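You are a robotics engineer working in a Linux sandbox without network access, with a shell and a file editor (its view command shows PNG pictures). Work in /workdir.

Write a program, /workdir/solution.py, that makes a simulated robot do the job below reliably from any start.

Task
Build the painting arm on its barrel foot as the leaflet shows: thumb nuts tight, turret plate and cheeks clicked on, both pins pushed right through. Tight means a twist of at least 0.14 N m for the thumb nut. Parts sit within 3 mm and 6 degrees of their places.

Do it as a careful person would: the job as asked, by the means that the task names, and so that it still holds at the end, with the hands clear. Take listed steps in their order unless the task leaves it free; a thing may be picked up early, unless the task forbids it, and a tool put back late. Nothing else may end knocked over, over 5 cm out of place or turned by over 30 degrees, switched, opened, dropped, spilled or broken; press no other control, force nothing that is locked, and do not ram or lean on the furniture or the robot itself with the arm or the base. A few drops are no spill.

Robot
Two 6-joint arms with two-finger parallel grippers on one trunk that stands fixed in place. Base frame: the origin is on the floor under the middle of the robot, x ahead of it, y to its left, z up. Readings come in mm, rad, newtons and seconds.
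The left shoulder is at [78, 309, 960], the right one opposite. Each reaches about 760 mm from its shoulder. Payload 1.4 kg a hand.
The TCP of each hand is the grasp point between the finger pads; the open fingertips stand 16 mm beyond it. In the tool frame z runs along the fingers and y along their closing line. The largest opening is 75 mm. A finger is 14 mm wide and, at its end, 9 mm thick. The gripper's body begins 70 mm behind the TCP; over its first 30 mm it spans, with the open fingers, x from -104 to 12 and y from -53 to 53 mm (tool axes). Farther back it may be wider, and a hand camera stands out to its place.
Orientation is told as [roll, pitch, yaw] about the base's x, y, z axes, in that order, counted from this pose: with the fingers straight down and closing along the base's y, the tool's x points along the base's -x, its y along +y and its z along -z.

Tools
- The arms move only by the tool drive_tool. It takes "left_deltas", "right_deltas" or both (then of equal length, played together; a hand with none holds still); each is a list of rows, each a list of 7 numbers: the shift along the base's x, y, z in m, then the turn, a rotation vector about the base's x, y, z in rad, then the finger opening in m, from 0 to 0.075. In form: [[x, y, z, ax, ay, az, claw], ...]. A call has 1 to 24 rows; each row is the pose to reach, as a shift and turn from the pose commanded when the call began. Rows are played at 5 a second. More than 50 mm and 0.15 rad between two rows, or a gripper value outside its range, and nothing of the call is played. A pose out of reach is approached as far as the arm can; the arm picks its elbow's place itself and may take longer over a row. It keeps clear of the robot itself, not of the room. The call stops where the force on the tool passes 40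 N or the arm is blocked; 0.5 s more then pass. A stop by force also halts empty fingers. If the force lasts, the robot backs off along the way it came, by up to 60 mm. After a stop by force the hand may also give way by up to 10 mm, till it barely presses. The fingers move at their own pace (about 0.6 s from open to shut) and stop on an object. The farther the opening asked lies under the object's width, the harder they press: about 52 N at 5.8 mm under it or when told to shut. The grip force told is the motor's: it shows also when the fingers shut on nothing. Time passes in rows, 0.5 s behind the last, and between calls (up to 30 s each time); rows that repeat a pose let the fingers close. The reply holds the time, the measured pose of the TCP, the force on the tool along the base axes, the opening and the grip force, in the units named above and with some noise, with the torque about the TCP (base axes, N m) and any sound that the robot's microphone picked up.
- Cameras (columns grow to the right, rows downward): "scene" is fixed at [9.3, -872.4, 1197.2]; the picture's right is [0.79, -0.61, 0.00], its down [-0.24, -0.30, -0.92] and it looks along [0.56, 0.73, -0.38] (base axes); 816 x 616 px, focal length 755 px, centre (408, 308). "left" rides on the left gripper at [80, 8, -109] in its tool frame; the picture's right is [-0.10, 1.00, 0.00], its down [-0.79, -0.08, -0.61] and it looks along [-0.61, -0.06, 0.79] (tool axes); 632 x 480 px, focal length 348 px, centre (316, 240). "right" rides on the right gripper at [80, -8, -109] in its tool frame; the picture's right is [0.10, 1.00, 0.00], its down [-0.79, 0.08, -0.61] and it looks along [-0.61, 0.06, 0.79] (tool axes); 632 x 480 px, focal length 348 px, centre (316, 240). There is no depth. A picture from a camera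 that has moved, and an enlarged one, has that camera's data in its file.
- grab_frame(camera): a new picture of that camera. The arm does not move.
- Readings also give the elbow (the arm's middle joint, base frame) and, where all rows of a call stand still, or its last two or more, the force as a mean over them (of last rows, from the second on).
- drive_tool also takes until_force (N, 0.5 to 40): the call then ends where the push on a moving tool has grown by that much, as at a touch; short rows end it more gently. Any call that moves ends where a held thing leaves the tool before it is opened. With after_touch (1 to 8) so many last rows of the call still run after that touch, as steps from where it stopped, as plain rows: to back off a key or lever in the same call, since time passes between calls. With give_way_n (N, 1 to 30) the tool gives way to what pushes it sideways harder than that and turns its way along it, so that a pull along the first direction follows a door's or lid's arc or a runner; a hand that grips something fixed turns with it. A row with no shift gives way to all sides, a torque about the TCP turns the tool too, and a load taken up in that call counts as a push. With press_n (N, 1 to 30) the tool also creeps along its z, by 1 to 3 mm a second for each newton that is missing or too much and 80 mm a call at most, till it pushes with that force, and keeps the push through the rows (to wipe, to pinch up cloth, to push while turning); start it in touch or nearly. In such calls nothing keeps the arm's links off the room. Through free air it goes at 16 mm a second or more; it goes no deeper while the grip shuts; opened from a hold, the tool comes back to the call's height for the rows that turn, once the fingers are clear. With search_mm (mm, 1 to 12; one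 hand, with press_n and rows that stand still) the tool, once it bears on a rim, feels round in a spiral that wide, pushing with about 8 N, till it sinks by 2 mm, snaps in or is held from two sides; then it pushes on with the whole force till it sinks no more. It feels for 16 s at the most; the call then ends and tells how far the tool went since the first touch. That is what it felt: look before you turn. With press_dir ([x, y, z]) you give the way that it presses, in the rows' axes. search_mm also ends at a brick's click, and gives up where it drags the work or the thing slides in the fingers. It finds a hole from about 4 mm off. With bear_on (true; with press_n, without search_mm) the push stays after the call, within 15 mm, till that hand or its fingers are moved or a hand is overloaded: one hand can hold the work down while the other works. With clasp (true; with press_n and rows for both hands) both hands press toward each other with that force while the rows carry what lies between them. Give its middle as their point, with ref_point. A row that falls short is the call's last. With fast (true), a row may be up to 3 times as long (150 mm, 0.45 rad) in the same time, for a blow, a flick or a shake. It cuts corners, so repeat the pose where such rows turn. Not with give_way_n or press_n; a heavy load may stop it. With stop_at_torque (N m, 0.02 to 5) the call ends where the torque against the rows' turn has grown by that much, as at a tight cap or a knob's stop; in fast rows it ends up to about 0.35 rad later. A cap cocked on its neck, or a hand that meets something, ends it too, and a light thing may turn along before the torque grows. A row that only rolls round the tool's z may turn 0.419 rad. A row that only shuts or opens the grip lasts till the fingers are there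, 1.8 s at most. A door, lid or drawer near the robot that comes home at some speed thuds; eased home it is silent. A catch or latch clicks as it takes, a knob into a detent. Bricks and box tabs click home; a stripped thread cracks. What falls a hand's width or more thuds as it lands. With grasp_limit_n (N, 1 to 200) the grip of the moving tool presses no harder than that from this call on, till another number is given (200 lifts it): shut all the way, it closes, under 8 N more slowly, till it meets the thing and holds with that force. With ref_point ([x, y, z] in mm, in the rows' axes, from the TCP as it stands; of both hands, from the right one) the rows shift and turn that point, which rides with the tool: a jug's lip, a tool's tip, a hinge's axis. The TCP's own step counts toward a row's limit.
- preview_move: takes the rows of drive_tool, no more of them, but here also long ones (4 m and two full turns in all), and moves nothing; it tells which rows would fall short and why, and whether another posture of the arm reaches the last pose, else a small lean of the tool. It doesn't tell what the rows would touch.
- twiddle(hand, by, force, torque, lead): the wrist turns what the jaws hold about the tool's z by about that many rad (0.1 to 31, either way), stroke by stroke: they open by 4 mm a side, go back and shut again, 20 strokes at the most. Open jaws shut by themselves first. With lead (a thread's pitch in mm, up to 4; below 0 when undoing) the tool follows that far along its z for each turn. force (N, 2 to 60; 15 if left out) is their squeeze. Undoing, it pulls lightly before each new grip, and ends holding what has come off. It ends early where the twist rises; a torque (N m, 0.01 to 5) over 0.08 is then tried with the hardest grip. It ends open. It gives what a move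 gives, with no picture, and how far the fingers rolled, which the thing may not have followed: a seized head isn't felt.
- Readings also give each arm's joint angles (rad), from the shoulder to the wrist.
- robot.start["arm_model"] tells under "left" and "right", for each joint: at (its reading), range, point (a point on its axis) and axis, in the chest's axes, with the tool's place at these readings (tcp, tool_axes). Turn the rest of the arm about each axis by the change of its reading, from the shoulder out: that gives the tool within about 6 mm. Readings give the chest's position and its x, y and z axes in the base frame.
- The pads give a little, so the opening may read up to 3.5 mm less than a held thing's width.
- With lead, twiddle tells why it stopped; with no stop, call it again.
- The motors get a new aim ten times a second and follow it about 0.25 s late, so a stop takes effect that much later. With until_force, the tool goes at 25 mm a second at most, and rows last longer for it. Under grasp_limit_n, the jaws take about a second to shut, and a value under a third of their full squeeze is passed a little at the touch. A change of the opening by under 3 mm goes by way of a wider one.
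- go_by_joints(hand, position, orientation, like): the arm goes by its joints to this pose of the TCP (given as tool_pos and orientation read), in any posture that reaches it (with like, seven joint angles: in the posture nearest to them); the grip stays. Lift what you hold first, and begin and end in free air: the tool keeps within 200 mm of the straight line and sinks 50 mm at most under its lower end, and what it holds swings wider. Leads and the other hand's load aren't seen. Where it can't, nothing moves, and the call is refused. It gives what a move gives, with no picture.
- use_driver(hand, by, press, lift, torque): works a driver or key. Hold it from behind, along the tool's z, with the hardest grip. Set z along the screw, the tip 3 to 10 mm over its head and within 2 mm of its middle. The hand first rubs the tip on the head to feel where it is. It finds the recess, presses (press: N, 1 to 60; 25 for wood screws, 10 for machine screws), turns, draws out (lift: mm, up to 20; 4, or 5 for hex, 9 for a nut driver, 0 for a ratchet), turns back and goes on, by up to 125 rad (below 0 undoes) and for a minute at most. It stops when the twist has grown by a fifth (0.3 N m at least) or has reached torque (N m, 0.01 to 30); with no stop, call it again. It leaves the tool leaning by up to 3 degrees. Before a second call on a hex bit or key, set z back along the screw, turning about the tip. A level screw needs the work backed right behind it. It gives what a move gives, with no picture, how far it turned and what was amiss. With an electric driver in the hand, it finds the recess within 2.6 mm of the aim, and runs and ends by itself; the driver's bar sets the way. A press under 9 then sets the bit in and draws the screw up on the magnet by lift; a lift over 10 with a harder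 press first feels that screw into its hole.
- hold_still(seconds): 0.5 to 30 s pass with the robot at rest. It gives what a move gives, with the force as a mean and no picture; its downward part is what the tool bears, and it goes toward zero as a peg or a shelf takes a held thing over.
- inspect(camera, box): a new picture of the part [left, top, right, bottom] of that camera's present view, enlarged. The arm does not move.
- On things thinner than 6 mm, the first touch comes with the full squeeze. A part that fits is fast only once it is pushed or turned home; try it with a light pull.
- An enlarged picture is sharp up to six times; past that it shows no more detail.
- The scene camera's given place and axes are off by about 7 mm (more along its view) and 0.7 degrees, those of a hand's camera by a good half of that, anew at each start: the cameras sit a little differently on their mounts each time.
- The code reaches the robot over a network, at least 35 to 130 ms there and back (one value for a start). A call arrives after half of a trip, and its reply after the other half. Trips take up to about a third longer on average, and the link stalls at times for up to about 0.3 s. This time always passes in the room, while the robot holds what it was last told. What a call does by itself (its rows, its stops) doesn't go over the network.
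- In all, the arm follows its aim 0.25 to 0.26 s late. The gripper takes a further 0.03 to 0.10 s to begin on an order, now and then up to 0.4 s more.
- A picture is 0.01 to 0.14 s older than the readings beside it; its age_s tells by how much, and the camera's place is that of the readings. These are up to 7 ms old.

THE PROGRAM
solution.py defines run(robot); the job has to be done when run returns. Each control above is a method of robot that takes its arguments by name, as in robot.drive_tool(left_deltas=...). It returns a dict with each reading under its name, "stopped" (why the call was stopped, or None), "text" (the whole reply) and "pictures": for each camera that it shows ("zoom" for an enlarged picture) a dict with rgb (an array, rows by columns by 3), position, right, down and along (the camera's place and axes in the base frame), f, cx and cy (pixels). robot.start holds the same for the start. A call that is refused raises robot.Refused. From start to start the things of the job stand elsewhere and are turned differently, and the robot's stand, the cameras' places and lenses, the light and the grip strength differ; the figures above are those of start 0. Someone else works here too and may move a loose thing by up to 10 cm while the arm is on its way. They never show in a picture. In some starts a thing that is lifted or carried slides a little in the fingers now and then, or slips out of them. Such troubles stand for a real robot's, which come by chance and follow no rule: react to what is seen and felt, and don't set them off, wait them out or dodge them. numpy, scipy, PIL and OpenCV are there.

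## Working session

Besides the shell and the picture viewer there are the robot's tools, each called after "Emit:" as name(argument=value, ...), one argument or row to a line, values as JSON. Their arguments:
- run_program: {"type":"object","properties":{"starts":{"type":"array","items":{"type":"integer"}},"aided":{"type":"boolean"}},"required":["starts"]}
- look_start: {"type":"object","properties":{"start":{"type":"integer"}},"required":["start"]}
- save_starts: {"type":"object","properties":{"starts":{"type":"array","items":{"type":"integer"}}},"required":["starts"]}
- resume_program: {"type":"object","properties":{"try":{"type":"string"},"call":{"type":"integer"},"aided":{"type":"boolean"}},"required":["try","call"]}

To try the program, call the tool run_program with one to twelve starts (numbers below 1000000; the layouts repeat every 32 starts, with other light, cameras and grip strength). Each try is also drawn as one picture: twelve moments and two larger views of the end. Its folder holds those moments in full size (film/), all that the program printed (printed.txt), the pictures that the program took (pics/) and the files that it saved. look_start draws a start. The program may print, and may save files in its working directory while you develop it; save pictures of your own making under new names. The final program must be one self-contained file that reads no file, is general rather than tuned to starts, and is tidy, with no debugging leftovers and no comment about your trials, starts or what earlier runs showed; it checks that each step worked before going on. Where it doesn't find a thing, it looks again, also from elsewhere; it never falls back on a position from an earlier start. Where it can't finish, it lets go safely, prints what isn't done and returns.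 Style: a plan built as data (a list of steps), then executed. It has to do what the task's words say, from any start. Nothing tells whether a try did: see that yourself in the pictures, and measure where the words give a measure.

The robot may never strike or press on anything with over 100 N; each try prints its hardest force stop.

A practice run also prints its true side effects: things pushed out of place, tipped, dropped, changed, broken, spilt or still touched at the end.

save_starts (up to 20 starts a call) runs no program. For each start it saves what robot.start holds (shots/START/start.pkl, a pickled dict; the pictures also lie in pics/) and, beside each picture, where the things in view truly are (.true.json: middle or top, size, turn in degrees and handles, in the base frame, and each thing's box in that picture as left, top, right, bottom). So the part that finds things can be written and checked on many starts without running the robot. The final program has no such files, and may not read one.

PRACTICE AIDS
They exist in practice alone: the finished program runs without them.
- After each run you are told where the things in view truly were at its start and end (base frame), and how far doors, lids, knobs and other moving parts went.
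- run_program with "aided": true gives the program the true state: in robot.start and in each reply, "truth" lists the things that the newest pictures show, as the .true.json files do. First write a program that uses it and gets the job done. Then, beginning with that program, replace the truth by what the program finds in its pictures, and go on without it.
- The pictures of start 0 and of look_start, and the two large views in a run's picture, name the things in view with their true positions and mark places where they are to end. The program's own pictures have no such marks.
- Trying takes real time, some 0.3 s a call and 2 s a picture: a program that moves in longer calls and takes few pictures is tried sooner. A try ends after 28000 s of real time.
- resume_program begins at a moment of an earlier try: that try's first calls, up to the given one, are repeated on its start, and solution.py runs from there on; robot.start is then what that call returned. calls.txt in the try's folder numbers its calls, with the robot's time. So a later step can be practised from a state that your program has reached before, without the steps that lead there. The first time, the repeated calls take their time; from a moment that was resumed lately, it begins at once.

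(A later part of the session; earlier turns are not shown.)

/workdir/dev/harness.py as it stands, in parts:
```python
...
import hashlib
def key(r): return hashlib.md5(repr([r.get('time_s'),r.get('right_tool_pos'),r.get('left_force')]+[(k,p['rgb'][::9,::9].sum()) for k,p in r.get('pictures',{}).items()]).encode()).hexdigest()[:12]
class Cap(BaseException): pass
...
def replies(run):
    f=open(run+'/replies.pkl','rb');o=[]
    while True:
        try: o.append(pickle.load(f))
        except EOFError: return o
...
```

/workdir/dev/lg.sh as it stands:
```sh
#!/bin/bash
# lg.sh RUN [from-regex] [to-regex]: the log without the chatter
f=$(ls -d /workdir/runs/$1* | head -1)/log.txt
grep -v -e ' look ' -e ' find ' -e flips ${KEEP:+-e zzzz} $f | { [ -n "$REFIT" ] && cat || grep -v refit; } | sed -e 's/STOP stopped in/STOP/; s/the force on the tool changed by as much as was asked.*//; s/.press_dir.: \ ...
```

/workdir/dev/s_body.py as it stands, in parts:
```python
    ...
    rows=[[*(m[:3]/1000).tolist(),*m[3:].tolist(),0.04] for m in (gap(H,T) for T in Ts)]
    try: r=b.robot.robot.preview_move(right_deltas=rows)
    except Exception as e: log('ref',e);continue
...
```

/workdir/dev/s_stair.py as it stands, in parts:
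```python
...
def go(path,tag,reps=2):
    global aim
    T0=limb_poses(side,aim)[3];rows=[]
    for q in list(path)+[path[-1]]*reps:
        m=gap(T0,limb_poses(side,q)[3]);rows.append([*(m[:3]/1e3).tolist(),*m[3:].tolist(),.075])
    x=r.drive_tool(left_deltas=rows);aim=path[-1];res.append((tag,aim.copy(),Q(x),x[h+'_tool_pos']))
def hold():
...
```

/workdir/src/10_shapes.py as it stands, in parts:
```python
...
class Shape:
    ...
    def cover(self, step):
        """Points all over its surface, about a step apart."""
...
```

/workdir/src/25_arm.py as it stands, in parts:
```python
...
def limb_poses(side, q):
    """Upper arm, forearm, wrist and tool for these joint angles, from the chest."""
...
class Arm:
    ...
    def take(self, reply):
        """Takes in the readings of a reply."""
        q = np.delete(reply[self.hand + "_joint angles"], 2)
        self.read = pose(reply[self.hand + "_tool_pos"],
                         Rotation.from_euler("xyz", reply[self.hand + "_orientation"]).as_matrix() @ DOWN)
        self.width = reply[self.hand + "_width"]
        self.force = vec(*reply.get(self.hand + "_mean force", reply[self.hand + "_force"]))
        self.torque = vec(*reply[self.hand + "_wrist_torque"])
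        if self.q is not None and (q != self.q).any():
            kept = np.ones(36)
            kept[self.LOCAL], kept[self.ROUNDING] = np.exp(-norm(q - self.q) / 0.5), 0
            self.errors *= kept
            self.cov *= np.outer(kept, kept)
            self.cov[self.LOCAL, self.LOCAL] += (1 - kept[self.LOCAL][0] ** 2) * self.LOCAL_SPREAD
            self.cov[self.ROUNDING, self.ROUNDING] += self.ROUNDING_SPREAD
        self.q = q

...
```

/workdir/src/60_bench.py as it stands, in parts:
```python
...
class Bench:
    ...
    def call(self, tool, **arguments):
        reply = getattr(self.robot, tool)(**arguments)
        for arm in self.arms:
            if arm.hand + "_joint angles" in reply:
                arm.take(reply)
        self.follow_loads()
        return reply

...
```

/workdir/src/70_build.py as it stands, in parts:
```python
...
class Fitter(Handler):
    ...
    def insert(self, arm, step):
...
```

Emit:
run_program(
  starts=[0,2,3,4,7,12,13],
)

```text
start 0: the program ran to its end; ended at 2236 s after 1663 calls; force stops 0; side effects: none; picture: runs/022_start0/film.png
truly, at the start (base frame, mm): base servo middle [427.0, 241.0, 770.0], turned 77.0 degrees; battery middle [584.0, 188.0, 776.0], turned -156.0 degrees; spacer middle [397.0, -137.0, 758.0], turned 137.0 degrees; spacer middle [430.0, 109.0, 758.0], turned 130.0 degrees; bridge plate middle [525.0, 20.0, 762.0], turned -90.0 degrees; bearing ring middle [530.0, 100.0, 763.0], turned -90.0 degrees; upper link middle [640.0, -425.0, 809.0], turned -90.0 degrees; forearm middle [497.0, -511.0, 748.0], turned -162.0 degrees; shoulder pin middle [446.0, -235.0, 767.0], turned -90.0 degrees; elbow pin middle [440.0, -295.0, 767.0], turned -90.0 degrees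; wrist block middle [735.0, -59.0, 751.0], turned 162.0 degrees; wrist servo middle [528.0, -402.0, 767.0], turned 132.0 degrees; pink wrist brush middle [480.0, -415.0, 799.0], turned -90.0 degrees; thumb nut middle [462.0, 160.0, 758.0], turned 57.0 degrees; thumb nut middle [504.0, 210.0, 758.0], turned -131.0 degrees; turret plate middle [630.0, 82.0, 765.0], turned -90.0 degrees
truly, at the end (base frame, mm): base servo middle [561.0, -95.0, 800.0], turned -90.0 degrees; battery middle [561.0, -138.0, 788.0], turned 90.0 degrees; spacer middle [519.0, -104.0, 804.0], turned 132.0 degrees; spacer middle [603.0, -104.0, 804.0], turned 129.0 degrees; bridge plate middle [561.0, -105.0, 812.0], turned -91.0 degrees; bearing ring middle [561.0, -105.0, 818.0], turned -136.0 degrees; upper link middle [560.0, -82.0, 882.0], turned -90.0 degrees; forearm middle [560.0, -101.0, 927.0], turned -90.0 degrees; shoulder pin middle [558.0, -81.0, 864.0], turned -92.0 degrees; elbow pin middle [558.0, -83.0, 926.0], turned -90.0 degrees; wrist block middle [560.0, -167.0, 934.0], turned -91.0 degrees; wrist servo middle [559.0, -151.0, 949.0], turned -91.0 degrees; pink wrist brush middle [560.0, -185.0, 921.0], turned -70.0 degrees; thumb nut middle [603.0, -105.0, 821.0], turned 33.0 degrees; thumb nut middle [519.0, -105.0, 821.0], turned 153.0 degrees; turret plate middle [560.0, -98.0, 826.0], turned -90.0 degrees
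DONE

start 2: the program ran to its end; ended at 1824 s after 1482 calls; force stops 0; side effects: none; picture: runs/022_start2/film.png
truly, at the start (base frame, mm): base servo middle [266.0, 68.0, 770.0], turned 90.0 degrees; battery middle [319.0, 263.0, 776.0], turned 131.0 degrees; spacer middle [263.0, -84.0, 746.0], turned -24.0 degrees; spacer middle [552.0, 27.0, 758.0], turned -170.0 degrees; bridge plate middle [425.0, 70.0, 762.0], turned -90.0 degrees; bearing ring middle [430.0, 150.0, 763.0], turned -90.0 degrees; upper link middle [540.0, -375.0, 809.0], turned -90.0 degrees; forearm middle [621.0, -53.0, 764.0], turned 37.0 degrees; shoulder pin middle [346.0, -185.0, 767.0], turned -90.0 degrees; elbow pin middle [340.0, -245.0, 767.0], turned -90.0 degrees; wrist block middle [599.0, -176.0, 759.0], turned 39.0 degrees; wrist servo middle [345.0, -441.0, 755.0], turned 87.0 degrees; pink wrist brush middle [380.0, -365.0, 799.0], turned -90.0 degrees; thumb nut middle [380.0, 185.0, 758.0], turned -90.0 degrees; thumb nut middle [408.0, 313.0, 746.0], turned 102.0 degrees; turret plate middle [530.0, 132.0, 765.0], turned -90.0 degrees
truly, at the end (base frame, mm): base servo middle [460.0, -45.0, 800.0], turned -89.0 degrees; battery middle [461.0, -88.0, 788.0], turned 90.0 degrees; spacer middle [503.0, -55.0, 804.0], turned -117.0 degrees; spacer middle [419.0, -55.0, 804.0], turned -173.0 degrees; bridge plate middle [460.0, -54.0, 812.0], turned -90.0 degrees; bearing ring middle [461.0, -55.0, 818.0], turned -91.0 degrees; upper link middle [461.0, -31.0, 882.0], turned -90.0 degrees; forearm middle [461.0, -51.0, 927.0], turned -89.0 degrees; shoulder pin middle [458.0, -31.0, 864.0], turned -90.0 degrees; elbow pin middle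 [459.0, -32.0, 926.0], turned -90.0 degrees; wrist block middle [462.0, -116.0, 934.0], turned -89.0 degrees; wrist servo middle [461.0, -100.0, 949.0], turned -89.0 degrees; pink wrist brush middle [462.0, -135.0, 921.0], turned -92.0 degrees; thumb nut middle [418.0, -55.0, 821.0], turned -120.0 degrees; thumb nut middle [502.0, -55.0, 821.0], turned 76.0 degrees; turret plate middle [461.0, -48.0, 826.0], turned -90.0 degrees
DONE

start 3: the program ran to its end; ended at 1588 s after 1069 calls; force stops 0; side effects: none; picture: runs/022_start3/film.png
truly, at the start (base frame, mm): base servo middle [387.0, 117.0, 782.0], turned -16.0 degrees; battery middle [713.0, 54.0, 748.0], turned 127.0 degrees; spacer middle [439.0, 184.0, 758.0], turned -78.0 degrees; bridge plate middle [525.0, 170.0, 762.0], turned -90.0 degrees; bearing ring middle [530.0, 250.0, 763.0], turned -90.0 degrees; upper link middle [640.0, -275.0, 809.0], turned -90.0 degrees; forearm middle [697.0, -197.0, 760.0], turned 175.0 degrees; shoulder pin middle [446.0, -85.0, 767.0], turned -90.0 degrees; elbow pin middle [440.0, -145.0, 767.0], turned -90.0 degrees; wrist block middle [711.0, -317.0, 757.0], turned -37.0 degrees; wrist servo middle [491.0, -217.0, 767.0], turned 32.0 degrees; thumb nut middle [480.0, 285.0, 758.0], turned -90.0 degrees; thumb nut middle [489.0, 378.0, 750.0], turned -180.0 degrees; turret plate middle [630.0, 232.0, 765.0], turned -90.0 degrees; shoulder cheek middle [555.0, 325.0, 780.0], turned -90.0 degrees; shoulder cheek middle [630.0, 325.0, 780.0], turned -90.0 degrees
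truly, at the end (base frame, mm): base servo middle [559.0, 55.0, 800.0], turned -90.0 degrees; spacer middle [518.0, 46.0, 804.0], turned -103.0 degrees; spacer middle [602.0, 45.0, 804.0], turned -74.0 degrees; bridge plate middle [560.0, 45.0, 812.0], turned -90.0 degrees; bearing ring middle [559.0, 46.0, 818.0], turned -102.0 degrees; upper link middle [640.0, -275.0, 809.0], turned -90.0 degrees; forearm middle [697.0, -197.0, 760.0], turned 175.0 degrees; shoulder pin middle [446.0, -85.0, 767.0], turned -90.0 degrees; elbow pin middle [440.0, -145.0, 767.0], turned -90.0 degrees; wrist block middle [706.0, -330.0, 751.0], turned -37.0 degrees; wrist servo middle [491.0, -217.0, 767.0], turned 32.0 degrees; pink wrist brush middle [480.0, -265.0, 799.0], turned -90.0 degrees; thumb nut middle [602.0, 45.0, 821.0], turned -108.0 degrees; thumb nut middle [518.0, 45.0, 821.0], turned 89.0 degrees; turret plate middle [616.0, 208.0, 765.0], turned -61.0 degrees; shoulder cheek middle [555.0, 325.0, 780.0], turned -90.0 degrees
{step.name}: {trouble}")
lib.Trouble: turret plate: the fingers did not close on the part

start 4: the program ran to its end; ended at 3387 s after 1800 calls; force stops 0; side effects: none; picture: runs/022_start4/film.png
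truly, at the start (base frame, mm): base servo middle [316.0, -202.0, 770.0], turned 84.0 degrees; battery middle [391.0, -64.0, 776.0], turned -49.0 degrees; spacer middle [542.0, 247.0, 758.0], turned -132.0 degrees; spacer middle [389.0, 65.0, 758.0], turned 113.0 degrees; bridge plate middle [475.0, 70.0, 762.0], turned -90.0 degrees; bearing ring middle [480.0, 150.0, 763.0], turned -90.0 degrees; upper link middle [590.0, -375.0, 809.0], turned -90.0 degrees; forearm middle [694.0, -381.0, 760.0], turned 40.0 degrees; shoulder pin middle [396.0, -185.0, 767.0], turned -90.0 degrees; elbow pin middle [390.0, -245.0, 767.0], turned -90.0 degrees; wrist block middle [688.0, -90.0, 751.0], turned 125.0 degrees; wrist servo middle [427.0, -401.0, 767.0], turned 116.0 degrees; pink wrist brush middle [430.0, -365.0, 799.0], turned -90.0 degrees; thumb nut middle [418.0, 160.0, 758.0], turned -142.0 degrees; thumb nut middle [406.0, 226.0, 758.0], turned 165.0 degrees; turret plate middle [580.0, 132.0, 765.0], turned -90.0 degrees
truly, at the end (base frame, mm): base servo middle [316.0, -202.0, 770.0], turned 84.0 degrees; battery middle [391.0, -64.0, 776.0], turned -49.0 degrees; spacer middle [542.0, 247.0, 758.0], turned -132.0 degrees; spacer middle [389.0, 65.0, 758.0], turned 113.0 degrees; bridge plate middle [475.0, 70.0, 762.0], turned -90.0 degrees; bearing ring middle [480.0, 150.0, 763.0], turned -90.0 degrees; upper link middle [590.0, -375.0, 809.0], turned -90.0 degrees; forearm middle [694.0, -381.0, 760.0], turned 40.0 degrees; shoulder pin middle [396.0, -185.0, 767.0], turned -90.0 degrees; elbow pin middle [390.0, -245.0, 767.0], turned -90.0 degrees; wrist block middle [688.0, -90.0, 751.0], turned 125.0 degrees; wrist servo middle [427.0, -401.0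, 767.0], turned 116.0 degrees; pink wrist brush middle [430.0, -365.0, 799.0], turned -90.0 degrees; thumb nut middle [418.0, 160.0, 758.0], turned -142.0 degrees; thumb nut middle [406.0, 226.0, 758.0], turned 165.0 degrees; turret plate middle [580.0, 132.0, 765.0], turned -90.0 degrees
cap')
                                        ^^^^^^^^^^^^^^^^^^^^^
harness.Cap: call cap

start 7: the program ran to its end; ended at 2361 s after 1724 calls; force stops 0; side effects: none; picture: runs/022_start7/film.png
truly, at the start (base frame, mm): base servo middle [542.0, 291.0, 770.0], turned 140.0 degrees; battery middle [481.0, -147.0, 776.0], turned 19.0 degrees; spacer middle [423.0, 239.0, 758.0], turned 48.0 degrees; spacer middle [336.0, 305.0, 746.0], turned -112.0 degrees; bridge plate middle [475.0, 70.0, 762.0], turned -90.0 degrees; bearing ring middle [480.0, 150.0, 763.0], turned -90.0 degrees; upper link middle [590.0, -375.0, 809.0], turned -90.0 degrees; forearm middle [676.0, -239.0, 759.0], turned -100.0 degrees; shoulder pin middle [396.0, -185.0, 767.0], turned -90.0 degrees; elbow pin middle [390.0, -245.0, 767.0], turned -90.0 degrees; wrist block middle [611.0, -147.0, 763.0], turned -2.0 degrees; wrist servo middle [366.0, -67.0, 767.0], turned -107.0 degrees; pink wrist brush middle [430.0, -365.0, 799.0], turned -90.0 degrees; thumb nut middle [430.0, 185.0, 758.0], turned -90.0 degrees; thumb nut middle [437.0, 277.0, 746.0], turned -151.0 degrees; turret plate middle [580.0, 132.0, 765.0], turned -90.0 degrees
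truly, at the end (base frame, mm): base servo middle [510.0, -45.0, 800.0], turned -90.0 degrees; battery middle [510.0, -88.0, 788.0], turned -90.0 degrees; spacer middle [468.0, -55.0, 804.0], turned 47.0 degrees; spacer middle [552.0, -55.0, 804.0], turned -105.0 degrees; bridge plate middle [510.0, -54.0, 812.0], turned -90.0 degrees; upper link middle [511.0, -31.0, 882.0], turned -91.0 degrees; forearm middle [511.0, -51.0, 927.0], turned -91.0 degrees; shoulder pin middle [508.0, -31.0, 864.0], turned -91.0 degrees; elbow pin middle [509.0, -32.0, 926.0], turned -91.0 degrees; wrist block middle [509.0, -116.0, 934.0], turned -91.0 degrees; wrist servo middle [509.0, -101.0, 949.0], turned -91.0 degrees; pink wrist brush middle [509.0, -135.0, 921.0], turned -83.0 degrees; thumb nut middle [552.0, -55.0, 821.0], turned -120.0 degrees; thumb nut middle [468.0, -55.0, 821.0], turned -131.0 degrees; turret plate middle [510.0, -48.0, 826.0], turned -91.0 degrees; shoulder cheek middle [526.0, -31.0, 849.0], turned -91.0 degrees
DONE

start 12: the program ran to its end; ended at 1578 s after 1193 calls; force stops 0; side effects: none; picture: runs/022_start12/film.png
truly, at the start (base frame, mm): base servo middle [700.0, 108.0, 770.0], turned -98.0 degrees; battery middle [444.0, 333.0, 764.0], turned 61.0 degrees; spacer middle [487.0, 123.0, 758.0], turned 9.0 degrees; spacer middle [455.0, 289.0, 746.0], turned 123.0 degrees; bridge plate middle [525.0, 70.0, 762.0], turned -90.0 degrees; bearing ring middle [530.0, 150.0, 763.0], turned -90.0 degrees; upper link middle [640.0, -375.0, 809.0], turned -90.0 degrees; forearm middle [410.0, -78.0, 771.0], turned -56.0 degrees; shoulder pin middle [446.0, -185.0, 767.0], turned -90.0 degrees; elbow pin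 middle [440.0, -245.0, 767.0], turned -90.0 degrees; wrist block middle [504.0, -297.0, 763.0], turned 27.0 degrees; wrist servo middle [352.0, -259.0, 746.0], turned 109.0 degrees; pink wrist brush middle [480.0, -365.0, 799.0], turned -90.0 degrees; thumb nut middle [480.0, 185.0, 758.0], turned -90.0 degrees; thumb nut middle [481.0, 221.0, 758.0], turned -113.0 degrees; turret plate middle [630.0, 132.0, 765.0], turned -90.0 degrees
truly, at the end (base frame, mm): base servo middle [561.0, -45.0, 800.0], turned -90.0 degrees; battery middle [560.0, -88.0, 788.0], turned 90.0 degrees; spacer middle [519.0, -55.0, 804.0], turned 9.0 degrees; spacer middle [603.0, -55.0, 804.0], turned 110.0 degrees; bridge plate middle [561.0, -55.0, 812.0], turned -90.0 degrees; bearing ring middle [561.0, -55.0, 818.0], turned -91.0 degrees; upper link middle [640.0, -375.0, 809.0], turned -90.0 degrees; forearm middle [410.0, -78.0, 771.0], turned -56.0 degrees; shoulder pin middle [446.0, -185.0, 767.0], turned -90.0 degrees; elbow pin middle [440.0, -245.0, 767.0], turned -90.0 degrees; wrist block middle [504.0, -298.0, 763.0], turned 27.0 degrees; wrist servo middle [352.0, -259.0, 746.0], turned 109.0 degrees; pink wrist brush middle [480.0, -365.0, 799.0], turned -90.0 degrees; thumb nut middle [602.0, -55.0, 821.0], turned -120.0 degrees; thumb nut middle [518.0, -55.0, 821.0], turned -137.0 degrees; turret plate middle [627.0, 111.0, 765.0], turned -61.0 degrees
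{step.name}: {trouble}")
lib.Trouble: turret plate: the fingers did not close on the part

start 13: the program ran to its end; ended at 2392 s after 1800 calls; force stops 0; side effects: none; picture: runs/022_start13/film.png
truly, at the start (base frame, mm): base servo middle [307.0, 57.0, 782.0], turned -167.0 degrees; battery middle [334.0, -26.0, 776.0], turned -179.0 degrees; spacer middle [331.0, 179.0, 758.0], turned -153.0 degrees; spacer middle [527.0, 337.0, 746.0], turned -4.0 degrees; bridge plate middle [425.0, 120.0, 762.0], turned -90.0 degrees; bearing ring middle [430.0, 200.0, 763.0], turned -90.0 degrees; upper link middle [540.0, -325.0, 809.0], turned -90.0 degrees; forearm middle [627.0, -240.0, 764.0], turned 26.0 degrees; shoulder pin middle [346.0, -135.0, 767.0], turned -90.0 degrees; elbow pin middle [340.0, -195.0, 767.0], turned -90.0 degrees; wrist block middle [590.0, -32.0, 760.0], turned -174.0 degrees; wrist servo middle [504.0, -343.0, 767.0], turned -172.0 degrees; pink wrist brush middle [380.0, -315.0, 799.0], turned -90.0 degrees; thumb nut middle [377.0, 198.0, 758.0], turned -151.0 degrees; thumb nut middle [360.0, 385.0, 746.0], turned -69.0 degrees; turret plate middle [530.0, 182.0, 765.0], turned -90.0 degrees
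truly, at the end (base frame, mm): base servo middle [460.0, 5.0, 800.0], turned -90.0 degrees; spacer middle [502.0, -5.0, 804.0], turned -156.0 degrees; spacer middle [418.0, -5.0, 804.0], turned 169.0 degrees; bridge plate middle [460.0, -4.0, 812.0], turned -90.0 degrees; upper link middle [460.0, -2.0, 870.0], turned -89.0 degrees; forearm middle [460.0, -52.0, 865.0], turned -89.0 degrees; shoulder pin middle [457.0, 16.0, 865.0], turned -89.0 degrees; elbow pin middle [458.0, -44.0, 881.0], turned -89.0 degrees; wrist block middle [461.0, -91.0, 809.0], turned -88.0 degrees; wrist servo middle [460.0, -101.0, 828.0], turned -87.0 degrees; pink wrist brush middle [455.0, -74.0, 837.0], turned -116.0 degrees; thumb nut middle [418.0, -5.0, 821.0], turned -174.0 degrees; thumb nut middle [502.0, -5.0, 821.0], turned -89.0 degrees; turret plate middle [460.0, 1.0, 826.0], turned -90.0 degrees; shoulder cheek middle [445.0, 17.0, 851.0], turned -90.0 degrees; shoulder cheek middle [475.0, 17.0, 851.0], turned -90.0 degrees
cap')
                                        ^^^^^^^^^^^^^^^^^^^^^
harness.Cap: call cap
```

```bash
cd /workdir; sort -k2 -n /tmp/mem.log | tail -2; for s in 0 2 3 4 7 12 13; do echo == $s $(tail -1 runs/022_start$s/log.txt); grep -e TROUBLE -e LOST runs/022_start$s/log.txt | cut -c1-110 | head -14; done
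```

```text
bash: line 200: setsid: command not found
== 0 1663 END cpu 461.16
64 LOST BLOCK [180.0 -101.7 -11.8|0.1 0.1 -107.6]
93 LOST BLOCK [185.8 -117.2 4.2|75.5 65.2 -74.9]
123 LOST BLOCK [196.1 -146.5 10.1|141.3 111.5 0.3]
955 TROUBLE turret plate the move would leave the arm's reach
1499 LOST WRIST_SERVO [1.0 -158.6 191.1|3.6 5.0 -45.1]
1499 TROUBLE wrist servo the part slipped out of the fingers
== 2 1482 END cpu 335.50
907 TROUBLE shoulder pin the arm could not get there
918 TROUBLE shoulder pin the arm could not get there
927 TROUBLE shoulder pin the arm could not get there
1161 TROUBLE elbow pin the arm could not get there
1170 TROUBLE elbow pin the arm could not get there
1181 TROUBLE elbow pin the arm could not get there
1192 TROUBLE elbow pin the arm could not get there
== 3 1069 END cpu 315.84
66 LOST BATTERY [137.0 148.2 -3.6|59.1 82.6 83.6]
133 LOST BLOCK [152.6 -381.0 -4.5|-12.3 24.4 51.8]
928 TROUBLE turret plate the fingers did not close on the part
947 TROUBLE turret plate the fingers did not close on the part
967 TROUBLE turret plate the fingers did not close on the part
987 TROUBLE turret plate the fingers did not close on the part
1007 TROUBLE turret plate the fingers did not close on the part
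1028 TROUBLE turret plate the fingers did not close on the part
1049 TROUBLE turret plate the fingers did not close on the part
1069 TROUBLE turret plate the fingers did not close on the part
== 4 1801 END cpu 2128.08
163 TROUBLE battery a part is not to be found
270 TROUBLE battery a part is not to be found
377 TROUBLE battery a part is not to be found
487 TROUBLE base servo a part is not to be found
596 TROUBLE base servo a part is not to be found
703 TROUBLE base servo a part is not to be found
815 TROUBLE far spacer a part is not to be found
922 TROUBLE far spacer a part is not to be found
1031 TROUBLE far spacer a part is not to be found
1143 TROUBLE near spacer a part is not to be found
1258 TROUBLE near spacer a part is not to be found
1365 TROUBLE near spacer a part is not to be found
1473 TROUBLE far thumb nut a part is not to be found
1580 TROUBLE far thumb nut a part is not to be found
== 7 1724 END cpu 442.63
69 LOST FOREARM [160.2 -164.2 5.2|0.0 -1.3 -10.0]
94 LOST FOREARM [168.4 -86.2 -2.6|-4.9 -89.6 -9.9]
131 LOST FOREARM [163.2 -87.8 -2.6|-4.4 -89.4 -9.4]
131 TROUBLE forearm the part is not where it should be
170 LOST FOREARM [194.2 -79.0 -2.7|-26.4 -87.5 -31.2]
170 TROUBLE forearm the part is not where it should be
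205 LOST FOREARM [203.2 -118.6 -2.6|-14.5 -88.7 -19.6]
258 LOST FOREARM [9.5 -271.1 21.2|-25.0 -87.4 -38.9]
258 TROUBLE forearm the part is not where it should be
749 TROUBLE near thumb nut the part lies otherwise than it seemed to
1436 TROUBLE forearm the part is not home
== 12 1193 END cpu 286.03
305 TROUBLE far spacer the part is not home
337 TROUBLE far spacer the part has shifted in the fingers
1053 TROUBLE turret plate the fingers did not close on the part
1074 TROUBLE turret plate the fingers did not close on the part
1092 TROUBLE turret plate the fingers did not close on the part
1113 TROUBLE turret plate the fingers did not close on the part
1133 TROUBLE turret plate the fingers did not close on the part
1152 TROUBLE turret plate the fingers did not close on the part
1172 TROUBLE turret plate the fingers did not close on the part
1193 TROUBLE turret plate the fingers did not close on the part
== 13 1801 END cpu 470.97
1035 LOST FOREARM [-119.0 233.3 16.7|-0.3 -0.1 150.0]
1035 TROUBLE forearm the part is not where it should be
1458 LOST BRUSH [0.0 -80.1 191.6|3.7 -0.5 0.4]
1458 TROUBLE brush the part is not where it should be
1561 TROUBLE brush a part is not to be found
1654 TROUBLE brush a part is not to be found
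1755 TROUBLE brush a part is not to be found
```

View /workdir/runs/022_start2/film.png

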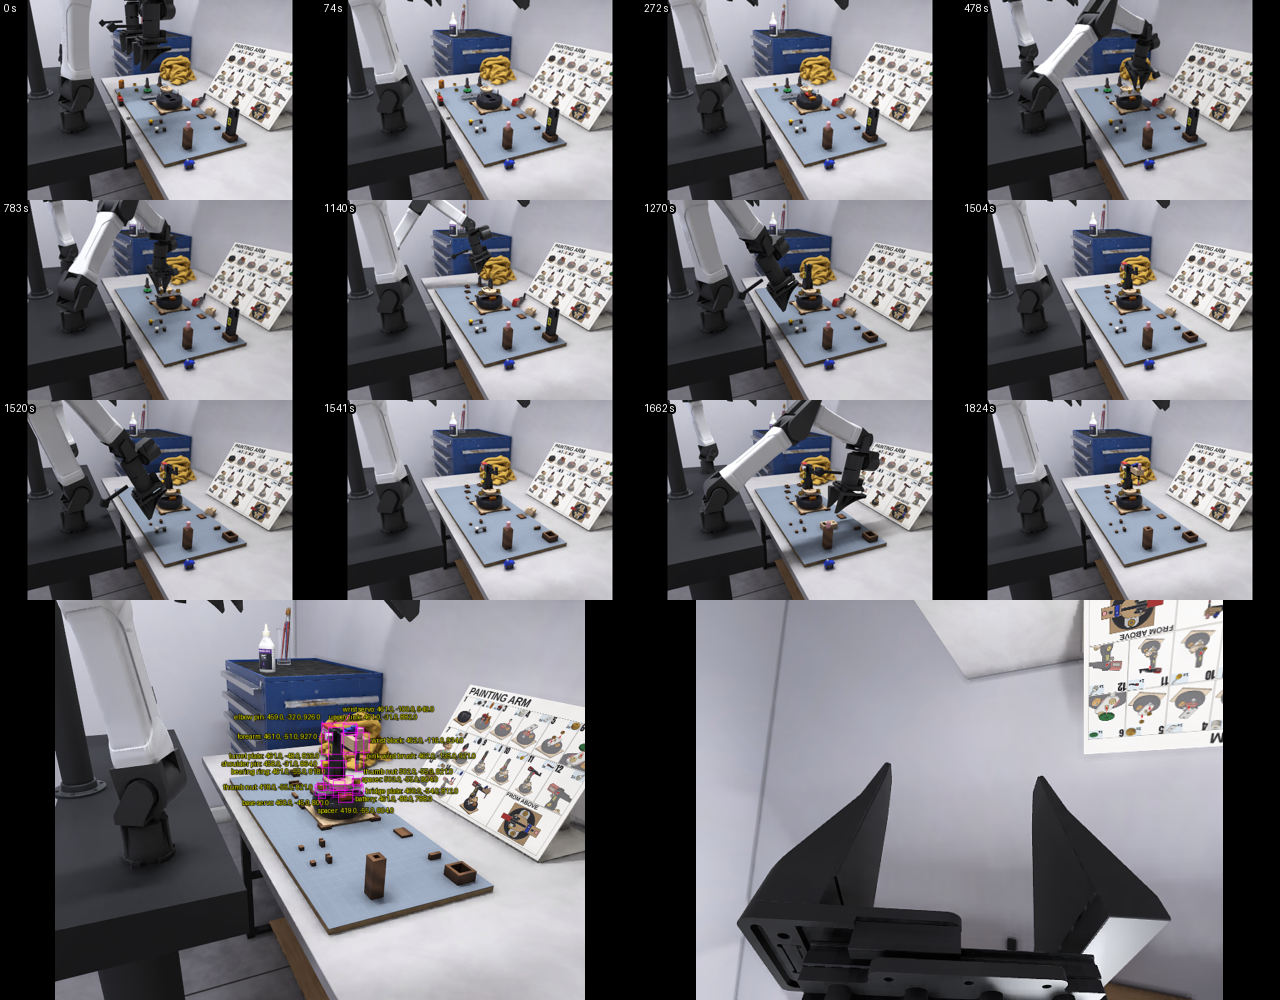

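```bash
cd /workdir && dev/lg.sh 022_start12 'CHECKPOINT turret' '^1093' | head -30; dev/lg.sh 022_start3 'CHECKPOINT turret' '^947' | head -30;  dev/lg.sh 022_start0 'CHECKPOINT turret' 'PLACED' | head -30; ls runs/022_start12/ov | grep -e ^10[3-7]
```

```text
1035 CHECKPOINT turret plate cpu 248
1035 plan put down left 9.17 65.04 65.04 [-104.9 246.2 0.0|0.0 0.0 60.0] [66.7 194.5 26.3|80.0 119.8 -29.1]
1045 at grasp [0.3 0.2 -0.8|0.2 -0.0 0.1] [-6.4 1.6 0.3]
1046 closed 65.04 57.70 [0.2 0.4 -0.9|0.3 -0.2 -0.1] [-4.8 0.8 0.5]
1053 TROUBLE turret plate the fingers did not close on the part
1056 plan put down left 11.17 65.04 65.04 [-104.9 246.2 0.0|0.0 0.0 60.0] [67.8 183.4 26.5|79.4 119.8 -29.0]
1065 at grasp [-0.6 1.9 -1.8|0.2 0.1 0.2] [-3.8 0.4 0.6]
1066 at grasp [0.0 0.6 0.4|0.1 -0.1 0.1] [2.4 -1.2 0.3]
1067 closed 65.04 57.80 [-2.2 1.1 -0.9|0.2 0.1 0.1] [-3.4 0.2 0.5]
1074 TROUBLE turret plate the fingers did not close on the part
1077 plan tow left 1.72 71.85 67.00 None [65.5 177.8 22.7|56.1 140.2 -15.1]
1084 at grasp [-0.9 -0.1 -0.5|0.1 0.3 0.3] [-4.8 1.4 -0.2]
1085 closed 71.85 65.00 [-1.5 -0.1 1.0|-0.0 0.6 0.3] [0.9 -0.2 0.7]
1092 TROUBLE turret plate the fingers did not close on the part
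1095 plan tow left 3.23 71.85 67.00 None [65.1 177.7 25.7|57.0 140.0 -15.8]
1104 at grasp [-2.8 0.5 -3.1|0.2 0.5 0.5] [0.9 -0.5 -0.1]
1105 at grasp [1.6 -0.7 3.0|0.0 -0.3 0.5] [0.2 1.4 0.0]
1106 closed 71.85 65.20 [-0.9 -0.3 -0.3|0.1 0.1 0.3] [-3.4 0.9 0.0]
1113 TROUBLE turret plate the fingers did not close on the part
1116 plan tow left 4.72 71.85 67.00 None [64.9 176.2 22.7|56.6 140.2 -15.6]
1125 at grasp [0.8 1.1 -1.1|0.2 0.3 0.2] [-4.8 0.8 0.4]
1126 closed 71.85 65.30 [-0.5 1.3 -0.7|0.2 0.2 0.3] [-4.9 1.6 0.5]
1133 TROUBLE turret plate the fingers did not close on the part
1136 plan tow left 2.98 71.85 67.00 None [59.8 178.1 24.0|47.1 118.7 -24.2]
1145 at grasp [2.2 0.6 0.2|0.0 -0.1 0.4] [-3.3 0.8 1.1]
1146 at grasp [-0.8 -0.8 -1.2|-0.1 0.3 -0.0] [1.2 0.9 0.7]
1147 closed 71.85 64.80 [-0.2 -0.2 -0.5|-0.1 0.2 -0.1] [1.3 0.1 0.3]
1152 TROUBLE turret plate the fingers did not close on the part
1155 plan tow left 3.98 71.85 67.00 None [63.7 173.8 20.3|43.7 119.3 -22.7]
1164 at grasp [-0.8 0.4 -1.2|-0.1 0.7 0.2] [-4.4 1.1 1.3]
910 CHECKPOINT turret plate cpu 264
910 plan put down left 8.80 65.04 65.04 [-127.0 81.0 0.0|0.0 0.0 0.0] [66.7 194.5 26.3|80.0 119.8 -29.1]
920 at grasp [0.8 -0.1 -0.5|0.2 -0.1 0.1] [-4.1 -0.2 1.3]
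921 closed 65.04 58.10 [-0.3 0.2 -0.5|0.3 0.0 0.1] [-4.9 -0.2 0.4]
928 TROUBLE turret plate the fingers did not close on the part
932 REVIEW TURRET 0.69 0.32 0.31
932 plan put down left 10.80 65.04 65.04 [-127.0 81.0 0.0|0.0 0.0 0.0] [67.3 183.1 26.4|79.5 120.4 -28.7]
941 at grasp [0.2 0.3 -1.5|0.2 0.0 0.2] [0.7 0.9 0.2]
942 closed 65.04 57.90 [0.9 0.4 1.8|0.3 -0.0 0.1] [0.6 0.3 -0.4]
947 TROUBLE turret plate the fingers did not close on the part
876 CHECKPOINT turret plate cpu 298
876 plan put down left 8.83 65.04 65.04 [-117.8 164.4 0.0|0.0 0.0 30.0] [66.7 194.5 26.3|80.0 119.8 -29.1]
884 at grasp [-1.5 1.2 -1.1|0.5 0.2 0.5] [-6.2 0.8 0.2]
885 at grasp [-1.5 -0.6 0.4|-0.2 0.1 -0.2] [-4.5 0.2 0.5]
886 closed 65.04 63.70 [-1.2 0.2 -0.4|-0.3 0.1 -0.1] [1.9 -0.2 0.7]
891 lifted 63.70 [-3.3 0.1 1.2|-1.5 2.0 -0.0]
899 put down [-3.5 1.2 -2.0|0.5 1.0 -0.1] [-1.3 0.9 4.1]
904 plan fit right 2.74 57.00 57.00 None [-122.0 178.3 22.4|-84.8 -148.7 -7.5]
915 at grasp [0.5 -0.5 -0.5|-0.2 0.5 -0.2] [-4.2 -3.4 0.9]
916 closed 57.00 55.80 [0.0 0.1 -0.1|-0.2 0.3 0.0] [-3.4 -2.8 0.9]
921 lifted 55.80 [1.7 -0.0 1.0|-0.2 -0.4 -0.0]
929 MISS [2.8 -0.5 -19.8|-1.7 -1.2 0.6] [1.6 0.4 0.3]
935 MISS [0.6 0.9 -9.6|-0.2 1.5 0.5] [4.0 0.9 -0.3]
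941 MISS [0.3 -1.3 -15.5|1.7 0.7 0.1] [-3.9 -1.1 -0.4]
947 MISS [0.9 -1.5 -14.4|0.5 0.2 -0.8] [-3.9 -0.7 -0.4]
953 MISS [-2.9 -1.8 -11.2|-0.1 0.4 -0.7] [2.9 0.9 -0.6]
954 pushed [0.9 0.2 0.5|0.1 -0.5 -0.2] [2.7 0.1 0.4]
955 TROUBLE turret plate the move would leave the arm's reach
958 PLACED turret plate [0.9 0.2 0.5|0.1 -0.5 -0.2]
1035_examine_0.jpg
1035_examine_1.jpg
1035_examine_2.jpg
1043_examine_0.jpg
1043_examine_1.jpg
1043_examine_2.jpg
1053_examine_0.jpg
1053_examine_1.jpg
1053_examine_2.jpg
1063_examine_0.jpg
1063_examine_1.jpg
1063_examine_2.jpg
1074_examine_0.jpg
1074_examine_1.jpg
1074_examine_2.jpg
```

```bash
cd /workdir && dev/lg.sh 022_start2 'CHECKPOINT shoulder' 'PLACED' | W=400 head -24 | cut -c1-330; grep -m2 -A0 'out of reach' runs/022_start2/log.txt | cut -c1-600
```

```text
897 CHECKPOINT shoulder pin cpu 221
897 plan fit right 3.39 14 14 None [-140.5 -130.0 21.1|-0.0 150.0 -0.0]
907 TROUBLE shoulder pin the arm could not get there
910 plan fit right 4.49 14 14 None [-140.4 -129.9 20.9|0.0 149.8 0.4]
918 TROUBLE shoulder pin the arm could not get there
921 plan fit right 6.14 14 14 None [-142.4 -130.0 24.3|0.2 149.8 1.0]
927 TROUBLE shoulder pin the arm could not get there
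930 plan put down right 7.48 14 14 [-28.9 -205.0 6.9|89.6 8.6 0.0] [-136.9 -130.1 28.3|-0.1 179.8 1.5]
937 at grasp [0.6 0.1 -1.4|0.0 0.1 -0.3] [0.5 0.4 1.0]
938 closed 14 12.60 [1.6 -0.3 -1.1|0.1 -0.0 -0.1] [0.1 -0.1 1.4]
943 lifted 12.60 [-1.4 -0.0 1.2|-0.2 0.4 0.8]
953 put down [0.4 -0.1 0.5|0.0 0.0 -0.1] [0.9 0.0 3.8]
960 plan fit right 3.45 14 14 None [-45.6 -207.2 18.5|-7.4 144.9 2.5]
970 at grasp [1.7 0.5 0.2|0.4 -0.1 -0.3] [-2.8 -0.5 4.9]
971 at grasp [-0.3 -0.1 -0.0|0.2 0.0 0.0] [-1.7 -1.0 1.7]
972 closed 14 12.40 [-0.5 -1.0 -0.1|0.1 0.1 -0.1] [-0.8 -0.0 0.4]
977 lifted 12.40 [-0.9 0.2 0.1|0.4 0.9 0.2]
985 MISS [56.7 0.2 -4.6|-0.1 0.3 -0.1] [-0.2 0.3 0.5]
991 MISS [46.5 1.1 -1.5|0.7 0.4 0.3] [-0.7 -0.5 0.2]
997 MISS [47.4 0.5 0.7|0.5 -0.1 0.0] [0.2 0.6 -0.6]
998   >  {'until_force': 8} STOP row 14 (right hand): 
998 pushed [33.7 -0.1 0.3|0.2 -0.3 0.0] [-0.3 0.4 2.6]
999   >  {'until_force': 8} STOP row 4 (right hand): 
999 pushed [32.6 -1.5 1.4|-0.2 -0.2 -0.4] [0.7 1.2 1.1]
```

```bash
cd /workdir && cat > /tmp/t.py <<'E'
import sys;sys.path.insert(0,'dev')
from harness import *
R={x[0]:x for x in replies('runs/022_start2')}
for n in (907,918,927,1161,1170,1181,1192):
    _,name,k,r=R[n];print(n,name,len(k.get('right_deltas',k.get('left_deltas'))),list(k),[l for l in r['text'].split('\n') if 'reach' in l][:1]);h='right' if 'right_deltas' in k else 'left';print('   ',r[h+'_joint angles'],r[h+'_tool_pos'],r[h+'_orientation'])
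E
python /tmp/t.py | cut -c1-420; dev/lg.sh 022_start2 'CHECKPOINT elbow' 'PLACED' | grep -e plan | cut -c1-200
```

```text
907 drive_tool 6 ['right_deltas'] ["right hand out of reach, approached as far as the arm can: row 3 (row 3: the arm would meet the robot's body; short by 6.0 mm and 0.0 rad)"]
    [0.545, 0.016, 0.0, 2.608, 0.061, 1.85, 0.475] [303.0, -184.1, 808.3] [-0.023, -0.529, 0.01]
918 drive_tool 6 ['right_deltas'] ["right hand out of reach, approached as far as the arm can: row 3 (row 3: the arm would meet the robot's body; short by 4.0 mm and 0.0 rad)"]
    [0.525, 0.021, 0.0, 2.606, 0.061, 1.833, 0.461] [304.1, -186.4, 807.7] [-0.016, -0.52, 0.009]
927 drive_tool 6 ['right_deltas'] ["right hand out of reach, approached as far as the arm can: row 3 (row 3: the arm would meet the robot's body; short by 4.0 mm and 0.0 rad)"]
    [0.536, -0.002, 0.0, 2.616, 0.073, 1.834, 0.468] [299.7, -185.8, 809.8] [-0.014, -0.52, 0.012]
1161 drive_tool 6 ['right_deltas'] ["right hand out of reach, approached as far as the arm can: row 3 (row 3: the arm would meet the robot's body; short by 3.0 mm and 0.0 rad)"]
    [0.274, -0.094, 0.0, 2.714, 0.035, 1.716, 0.232] [298.5, -247.3, 808.4] [-0.018, -0.506, 0.011]
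1170 drive_tool 6 ['right_deltas'] ["right hand out of reach, approached as far as the arm can: row 3 (row 3: the arm would meet the robot's body; short by 4.0 mm and 0.0 rad)"]
    [0.262, -0.103, 0.0, 2.724, 0.021, 1.695, 0.234] [298.9, -246.8, 808.5] [0.005, -0.515, -0.003]
1181 drive_tool 6 ['right_deltas'] ["right hand out of reach, approached as far as the arm can: row 4 (row 4: the arm would meet the robot's body; short by 14.0 mm and 0.0 rad)"]
    [0.262, -0.099, 0.0, 2.723, 0.017, 1.684, 0.229] [299.1, -245.3, 808.0] [0.014, -0.513, 0.0]
1192 drive_tool 6 ['right_deltas'] ["right hand out of reach, approached as far as the arm can: row 3 (row 3: the arm would meet the robot's body; short by 4.0 mm and 0.0 rad)"]
    [0.255, -0.105, 0.0, 2.721, 0.026, 1.682, 0.232] [298.5, -246.8, 808.9] [0.016, -0.51, -0.011]
1151 plan fit right 2.31 14 14 None [-144.5 -190.0 24.5|0.0 150.0 0.0]
1164 plan fit right 3.81 14 14 None [-144.3 -190.0 24.4|0.4 149.9 1.4]
1173 plan fit right 5.31 14 14 None [-144.3 -190.1 24.4|0.7 149.9 2.4]
1184 plan fit right 6.81 14 14 None [-144.3 -190.1 24.4|0.8 149.9 2.6]
1195 plan put down right 6.98 14 14 [-24.3 -204.8 6.9|89.2 12.1 0.0] [-136.8 -190.3 28.4|0.1 179.9 3.7]
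1223 plan fit right 2.91 14 14 None [-39.3 -207.4 19.1|-10.6 146.9 3.4]
```

```bash
cd /workdir && cat > /tmp/t.py <<'E'
import sys;sys.path.insert(0,'dev')
from harness import *
def dist(T,P):
    h=put(T,P)@TRUNK.solids[0].normals.T+TRUNK.solids[0].offsets;return norm(h.clip(0),axis=1).min()
G=np.r_[box(-96, 7, -46, 46, -70, -47), box(-32, 7, -30, 30, -10, 5), box(-60, 7, -38, 38, -33, -13)]
ok=[]
for run in sorted(glob.glob('runs/02[12]*')):
  for n,name,k,r in replies(run):
    if name!='drive_tool': continue
    h='right' if 'right_deltas' in k else 'left';T=limb_poses(SIDES[h],np.delete(r[h+'_joint angles'],2))[3]
    d=dist(T,LENS.cover(5)),dist(T,G),dist(T,PALM.cover(8))
    if 'out of reach' in r['text']: print(run[5:],n,np.round(d),r['text'].split('out of reach')[1][35:120])
    else: ok.append((*d,run[5:],n))
for i in range(3): print([ (round(o[i]),o[3],o[4]) for o in sorted(ok,key=lambda o:o[i])[:8]])
E
python /tmp/t.py | cut -c1-300
```

```text
022_start2 907 [  7. 110.  98.]  row 3 (row 3: the arm would meet the robot's body; short by 6.0 mm and 0.0 rad)
righ
022_start2 918 [  8. 112. 100.]  row 3 (row 3: the arm would meet the robot's body; short by 4.0 mm and 0.0 rad)
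righ
022_start2 927 [  9. 107.  96.]  row 3 (row 3: the arm would meet the robot's body; short by 4.0 mm and 0.0 rad)
righ
022_start2 1161 [  9. 107.  95.]  row 3 (row 3: the arm would meet the robot's body; short by 3.0 mm and 0.0 rad)
righ
022_start2 1170 [  8. 107.  95.]  row 3 (row 3: the arm would meet the robot's body; short by 4.0 mm and 0.0 rad)
righ
022_start2 1181 [  8. 107.  96.]  row 4 (row 4: the arm would meet the robot's body; short by 14.0 mm and 0.0 rad)
rig
022_start2 1192 [  9. 107.  96.]  row 3 (row 3: the arm would meet the robot's body; short by 4.0 mm and 0.0 rad)
righ
[(15, '021_start15', 1296), (21, '021_start9', 61), (21, '021_start9', 60), (23, '021_start15', 1301), (25, '022_start2', 144), (25, '021_start9', 834), (26, '022_start2', 145), (27, '022_start2', 1165)]
[(47, '021_start9', 1000), (51, '021_start9', 993), (52, '021_start9', 1001), (53, '021_start9', 1002), (53, '021_start9', 1007), (56, '021_start9', 61), (56, '021_start9', 60), (57, '021_start9', 59)]
[(39, '021_start9', 1000), (42, '021_start9', 1001), (42, '021_start9', 1002), (45, '021_start9', 1007), (49, '021_start9', 61), (49, '021_start9', 60), (52, '021_start9', 64), (52, '021_start9', 59)]
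```

```bash
cd /workdir && dev/lg.sh 022_start13 'CHECKPOINT far cheek' 'PLACED shoulder' | grep -v -e 'at grasp' -e closed -e lifted | cut -c1-170; grep -n -e heard -e snap runs/022_start13/log.txt | cut -c1-200
```

```text
745 CHECKPOINT far cheek cpu 193
745 plan fit left 0.54 36 36 None [68.8 280.0 34.9|0.0 170.0 0.0]
767 MISS [3.2 -1.8 -20.7|-0.0 0.3 0.6] [3.9 -2.5 0.7]
773 MISS [0.5 0.1 -16.8|0.0 0.3 0.2] [0.1 0.2 0.5]
774   >  {'until_force': 8} STOP row 15 (left hand): 
774 pushed [-1.1 1.1 -9.7|0.0 0.2 0.0] [-4.3 2.7 -1.0]
779 MISS [-1.0 1.1 -9.2|-0.2 -0.4 0.1] [-3.3 2.2 -0.6]
780 felt 0 [-0.2 -1.0 -5.3|-0.1 -0.2 -0.3] [-4.2 2.8 -0.7]
781   >  {'until_force': 8} STOP row 3 (left hand): 
781 pushed [-0.0 -0.0 -0.4|-0.1 -0.1 -0.2] [-3.1 2.8 -2.6]
786 LET GO [-0.2 0.6 -0.4|-0.1 0.5 0.5] True
786 PLACED far cheek [-0.2 0.6 -0.4|-0.1 0.5 0.5]
786 CHECKPOINT near cheek cpu 200
786 plan fit left 0.68 36 36 None [-6.9 280.0 38.8|0.0 170.0 -0.0]
808 MISS [2.5 2.1 -21.0|0.1 -0.7 0.5] [3.4 -2.4 0.1]
812 MISS [1.3 0.9 -13.6|-0.1 0.2 0.3] [2.9 -2.5 0.4]
816 MISS [-0.7 1.6 -16.3|0.1 0.5 0.2] [-3.2 2.0 -0.7]
820 MISS [0.5 -0.4 -14.1|-0.0 0.2 0.0] [1.6 -1.6 0.3]
821   >  {'until_force': 8} STOP row 11 (left hand): 
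821 pushed [0.0 0.4 -8.3|0.1 0.2 0.1] [-1.9 1.3 -0.9]
826 MISS [-1.1 0.4 -9.5|-0.1 -0.3 -0.6] [-2.9 2.2 -0.7]
827 felt 0 [-0.5 -0.8 -7.2|0.1 -0.3 -0.7] [-3.1 1.8 -0.6]
828 pushed [0.3 -0.4 0.2|0.1 -0.3 -0.6] [1.0 -1.7 4.5]
835 LET GO [-0.2 0.4 -0.4|-0.1 0.2 -0.6] True
835 PLACED near cheek [-0.2 0.4 -0.4|-0.1 0.2 -0.6]
835 CHECKPOINT upper link cpu 209
835 plan fit right 1.17 24 24 None [76.5 -320.0 104.1|0.0 150.0 0.0]
858 MISS [2.9 1.2 -58.9|0.6 -1.1 -0.1] [2.8 3.3 0.8]
864 MISS [1.9 0.6 -50.9|0.2 -0.6 -0.0] [3.1 2.9 0.5]
870 MISS [-0.4 0.2 -53.7|-0.1 0.1 0.1] [-0.2 -0.2 -1.2]
871 pushed [0.6 0.0 0.3|0.0 -0.0 0.0] [3.3 3.3 1.9]
878 LET GO [0.0 0.7 0.7|0.2 0.0 0.2] False
878 PLACED upper link [0.0 0.7 0.7|0.2 0.0 0.2]
878 CHECKPOINT shoulder pin cpu 217
878 plan put down right 7.52 14 14 [-29.0 -231.4 6.9|89.6 -15.1 -23.5] [-137.0 -130.0 28.5|0.0 180.0 0.0]
904 put down [-0.2 0.0 0.5|0.0 -0.1 0.1] [-0.1 -0.4 3.6]
909 plan fit right 3.44 14 14 None [-42.7 -224.5 18.8|31.2 142.8 -9.6]
933 MISS [55.3 2.6 0.5|-0.8 0.4 -0.1] [0.2 0.0 0.9]
939 MISS [49.2 -2.6 -1.8|-0.8 0.4 -0.3] [-1.6 -1.4 0.6]
945 MISS [48.4 -1.4 -0.5|-0.8 0.2 -0.5] [-0.6 0.2 0.2]
951 MISS [47.4 1.7 1.2|-0.4 -0.1 0.6] [0.5 -0.0 -1.5]
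957 MISS [46.8 0.9 0.2|-0.3 -0.1 0.3] [-0.2 0.1 -1.0]
958 pushed [8.9 0.3 -0.5|0.1 -0.3 0.0] [-1.8 -1.4 0.0]
965 LET GO [12.1 -1.3 0.2|-0.5 -0.0 -1.4] False
965 poke left 12.12 [-33.7 0.0 -1.0|0.0 110.0 0.0]
975   >  {'until_force': 15.0} STOP row 7 (left hand): 
975 poked [2.8 0.4 -0.6|-0.5 0.2 -0.2] [-0.7 -0.4 0.5]
981 poke left 7.75 [-33.7 0.0 -1.0|0.0 110.0 0.0]
989 poked [-7.4 0.4 -1.2|0.5 0.2 -0.1] [-1.9 1.5 0.4]
995 PLACED shoulder pin [0.0 -0.2 -0.2|-0.9 -0.3 -0.1]
```

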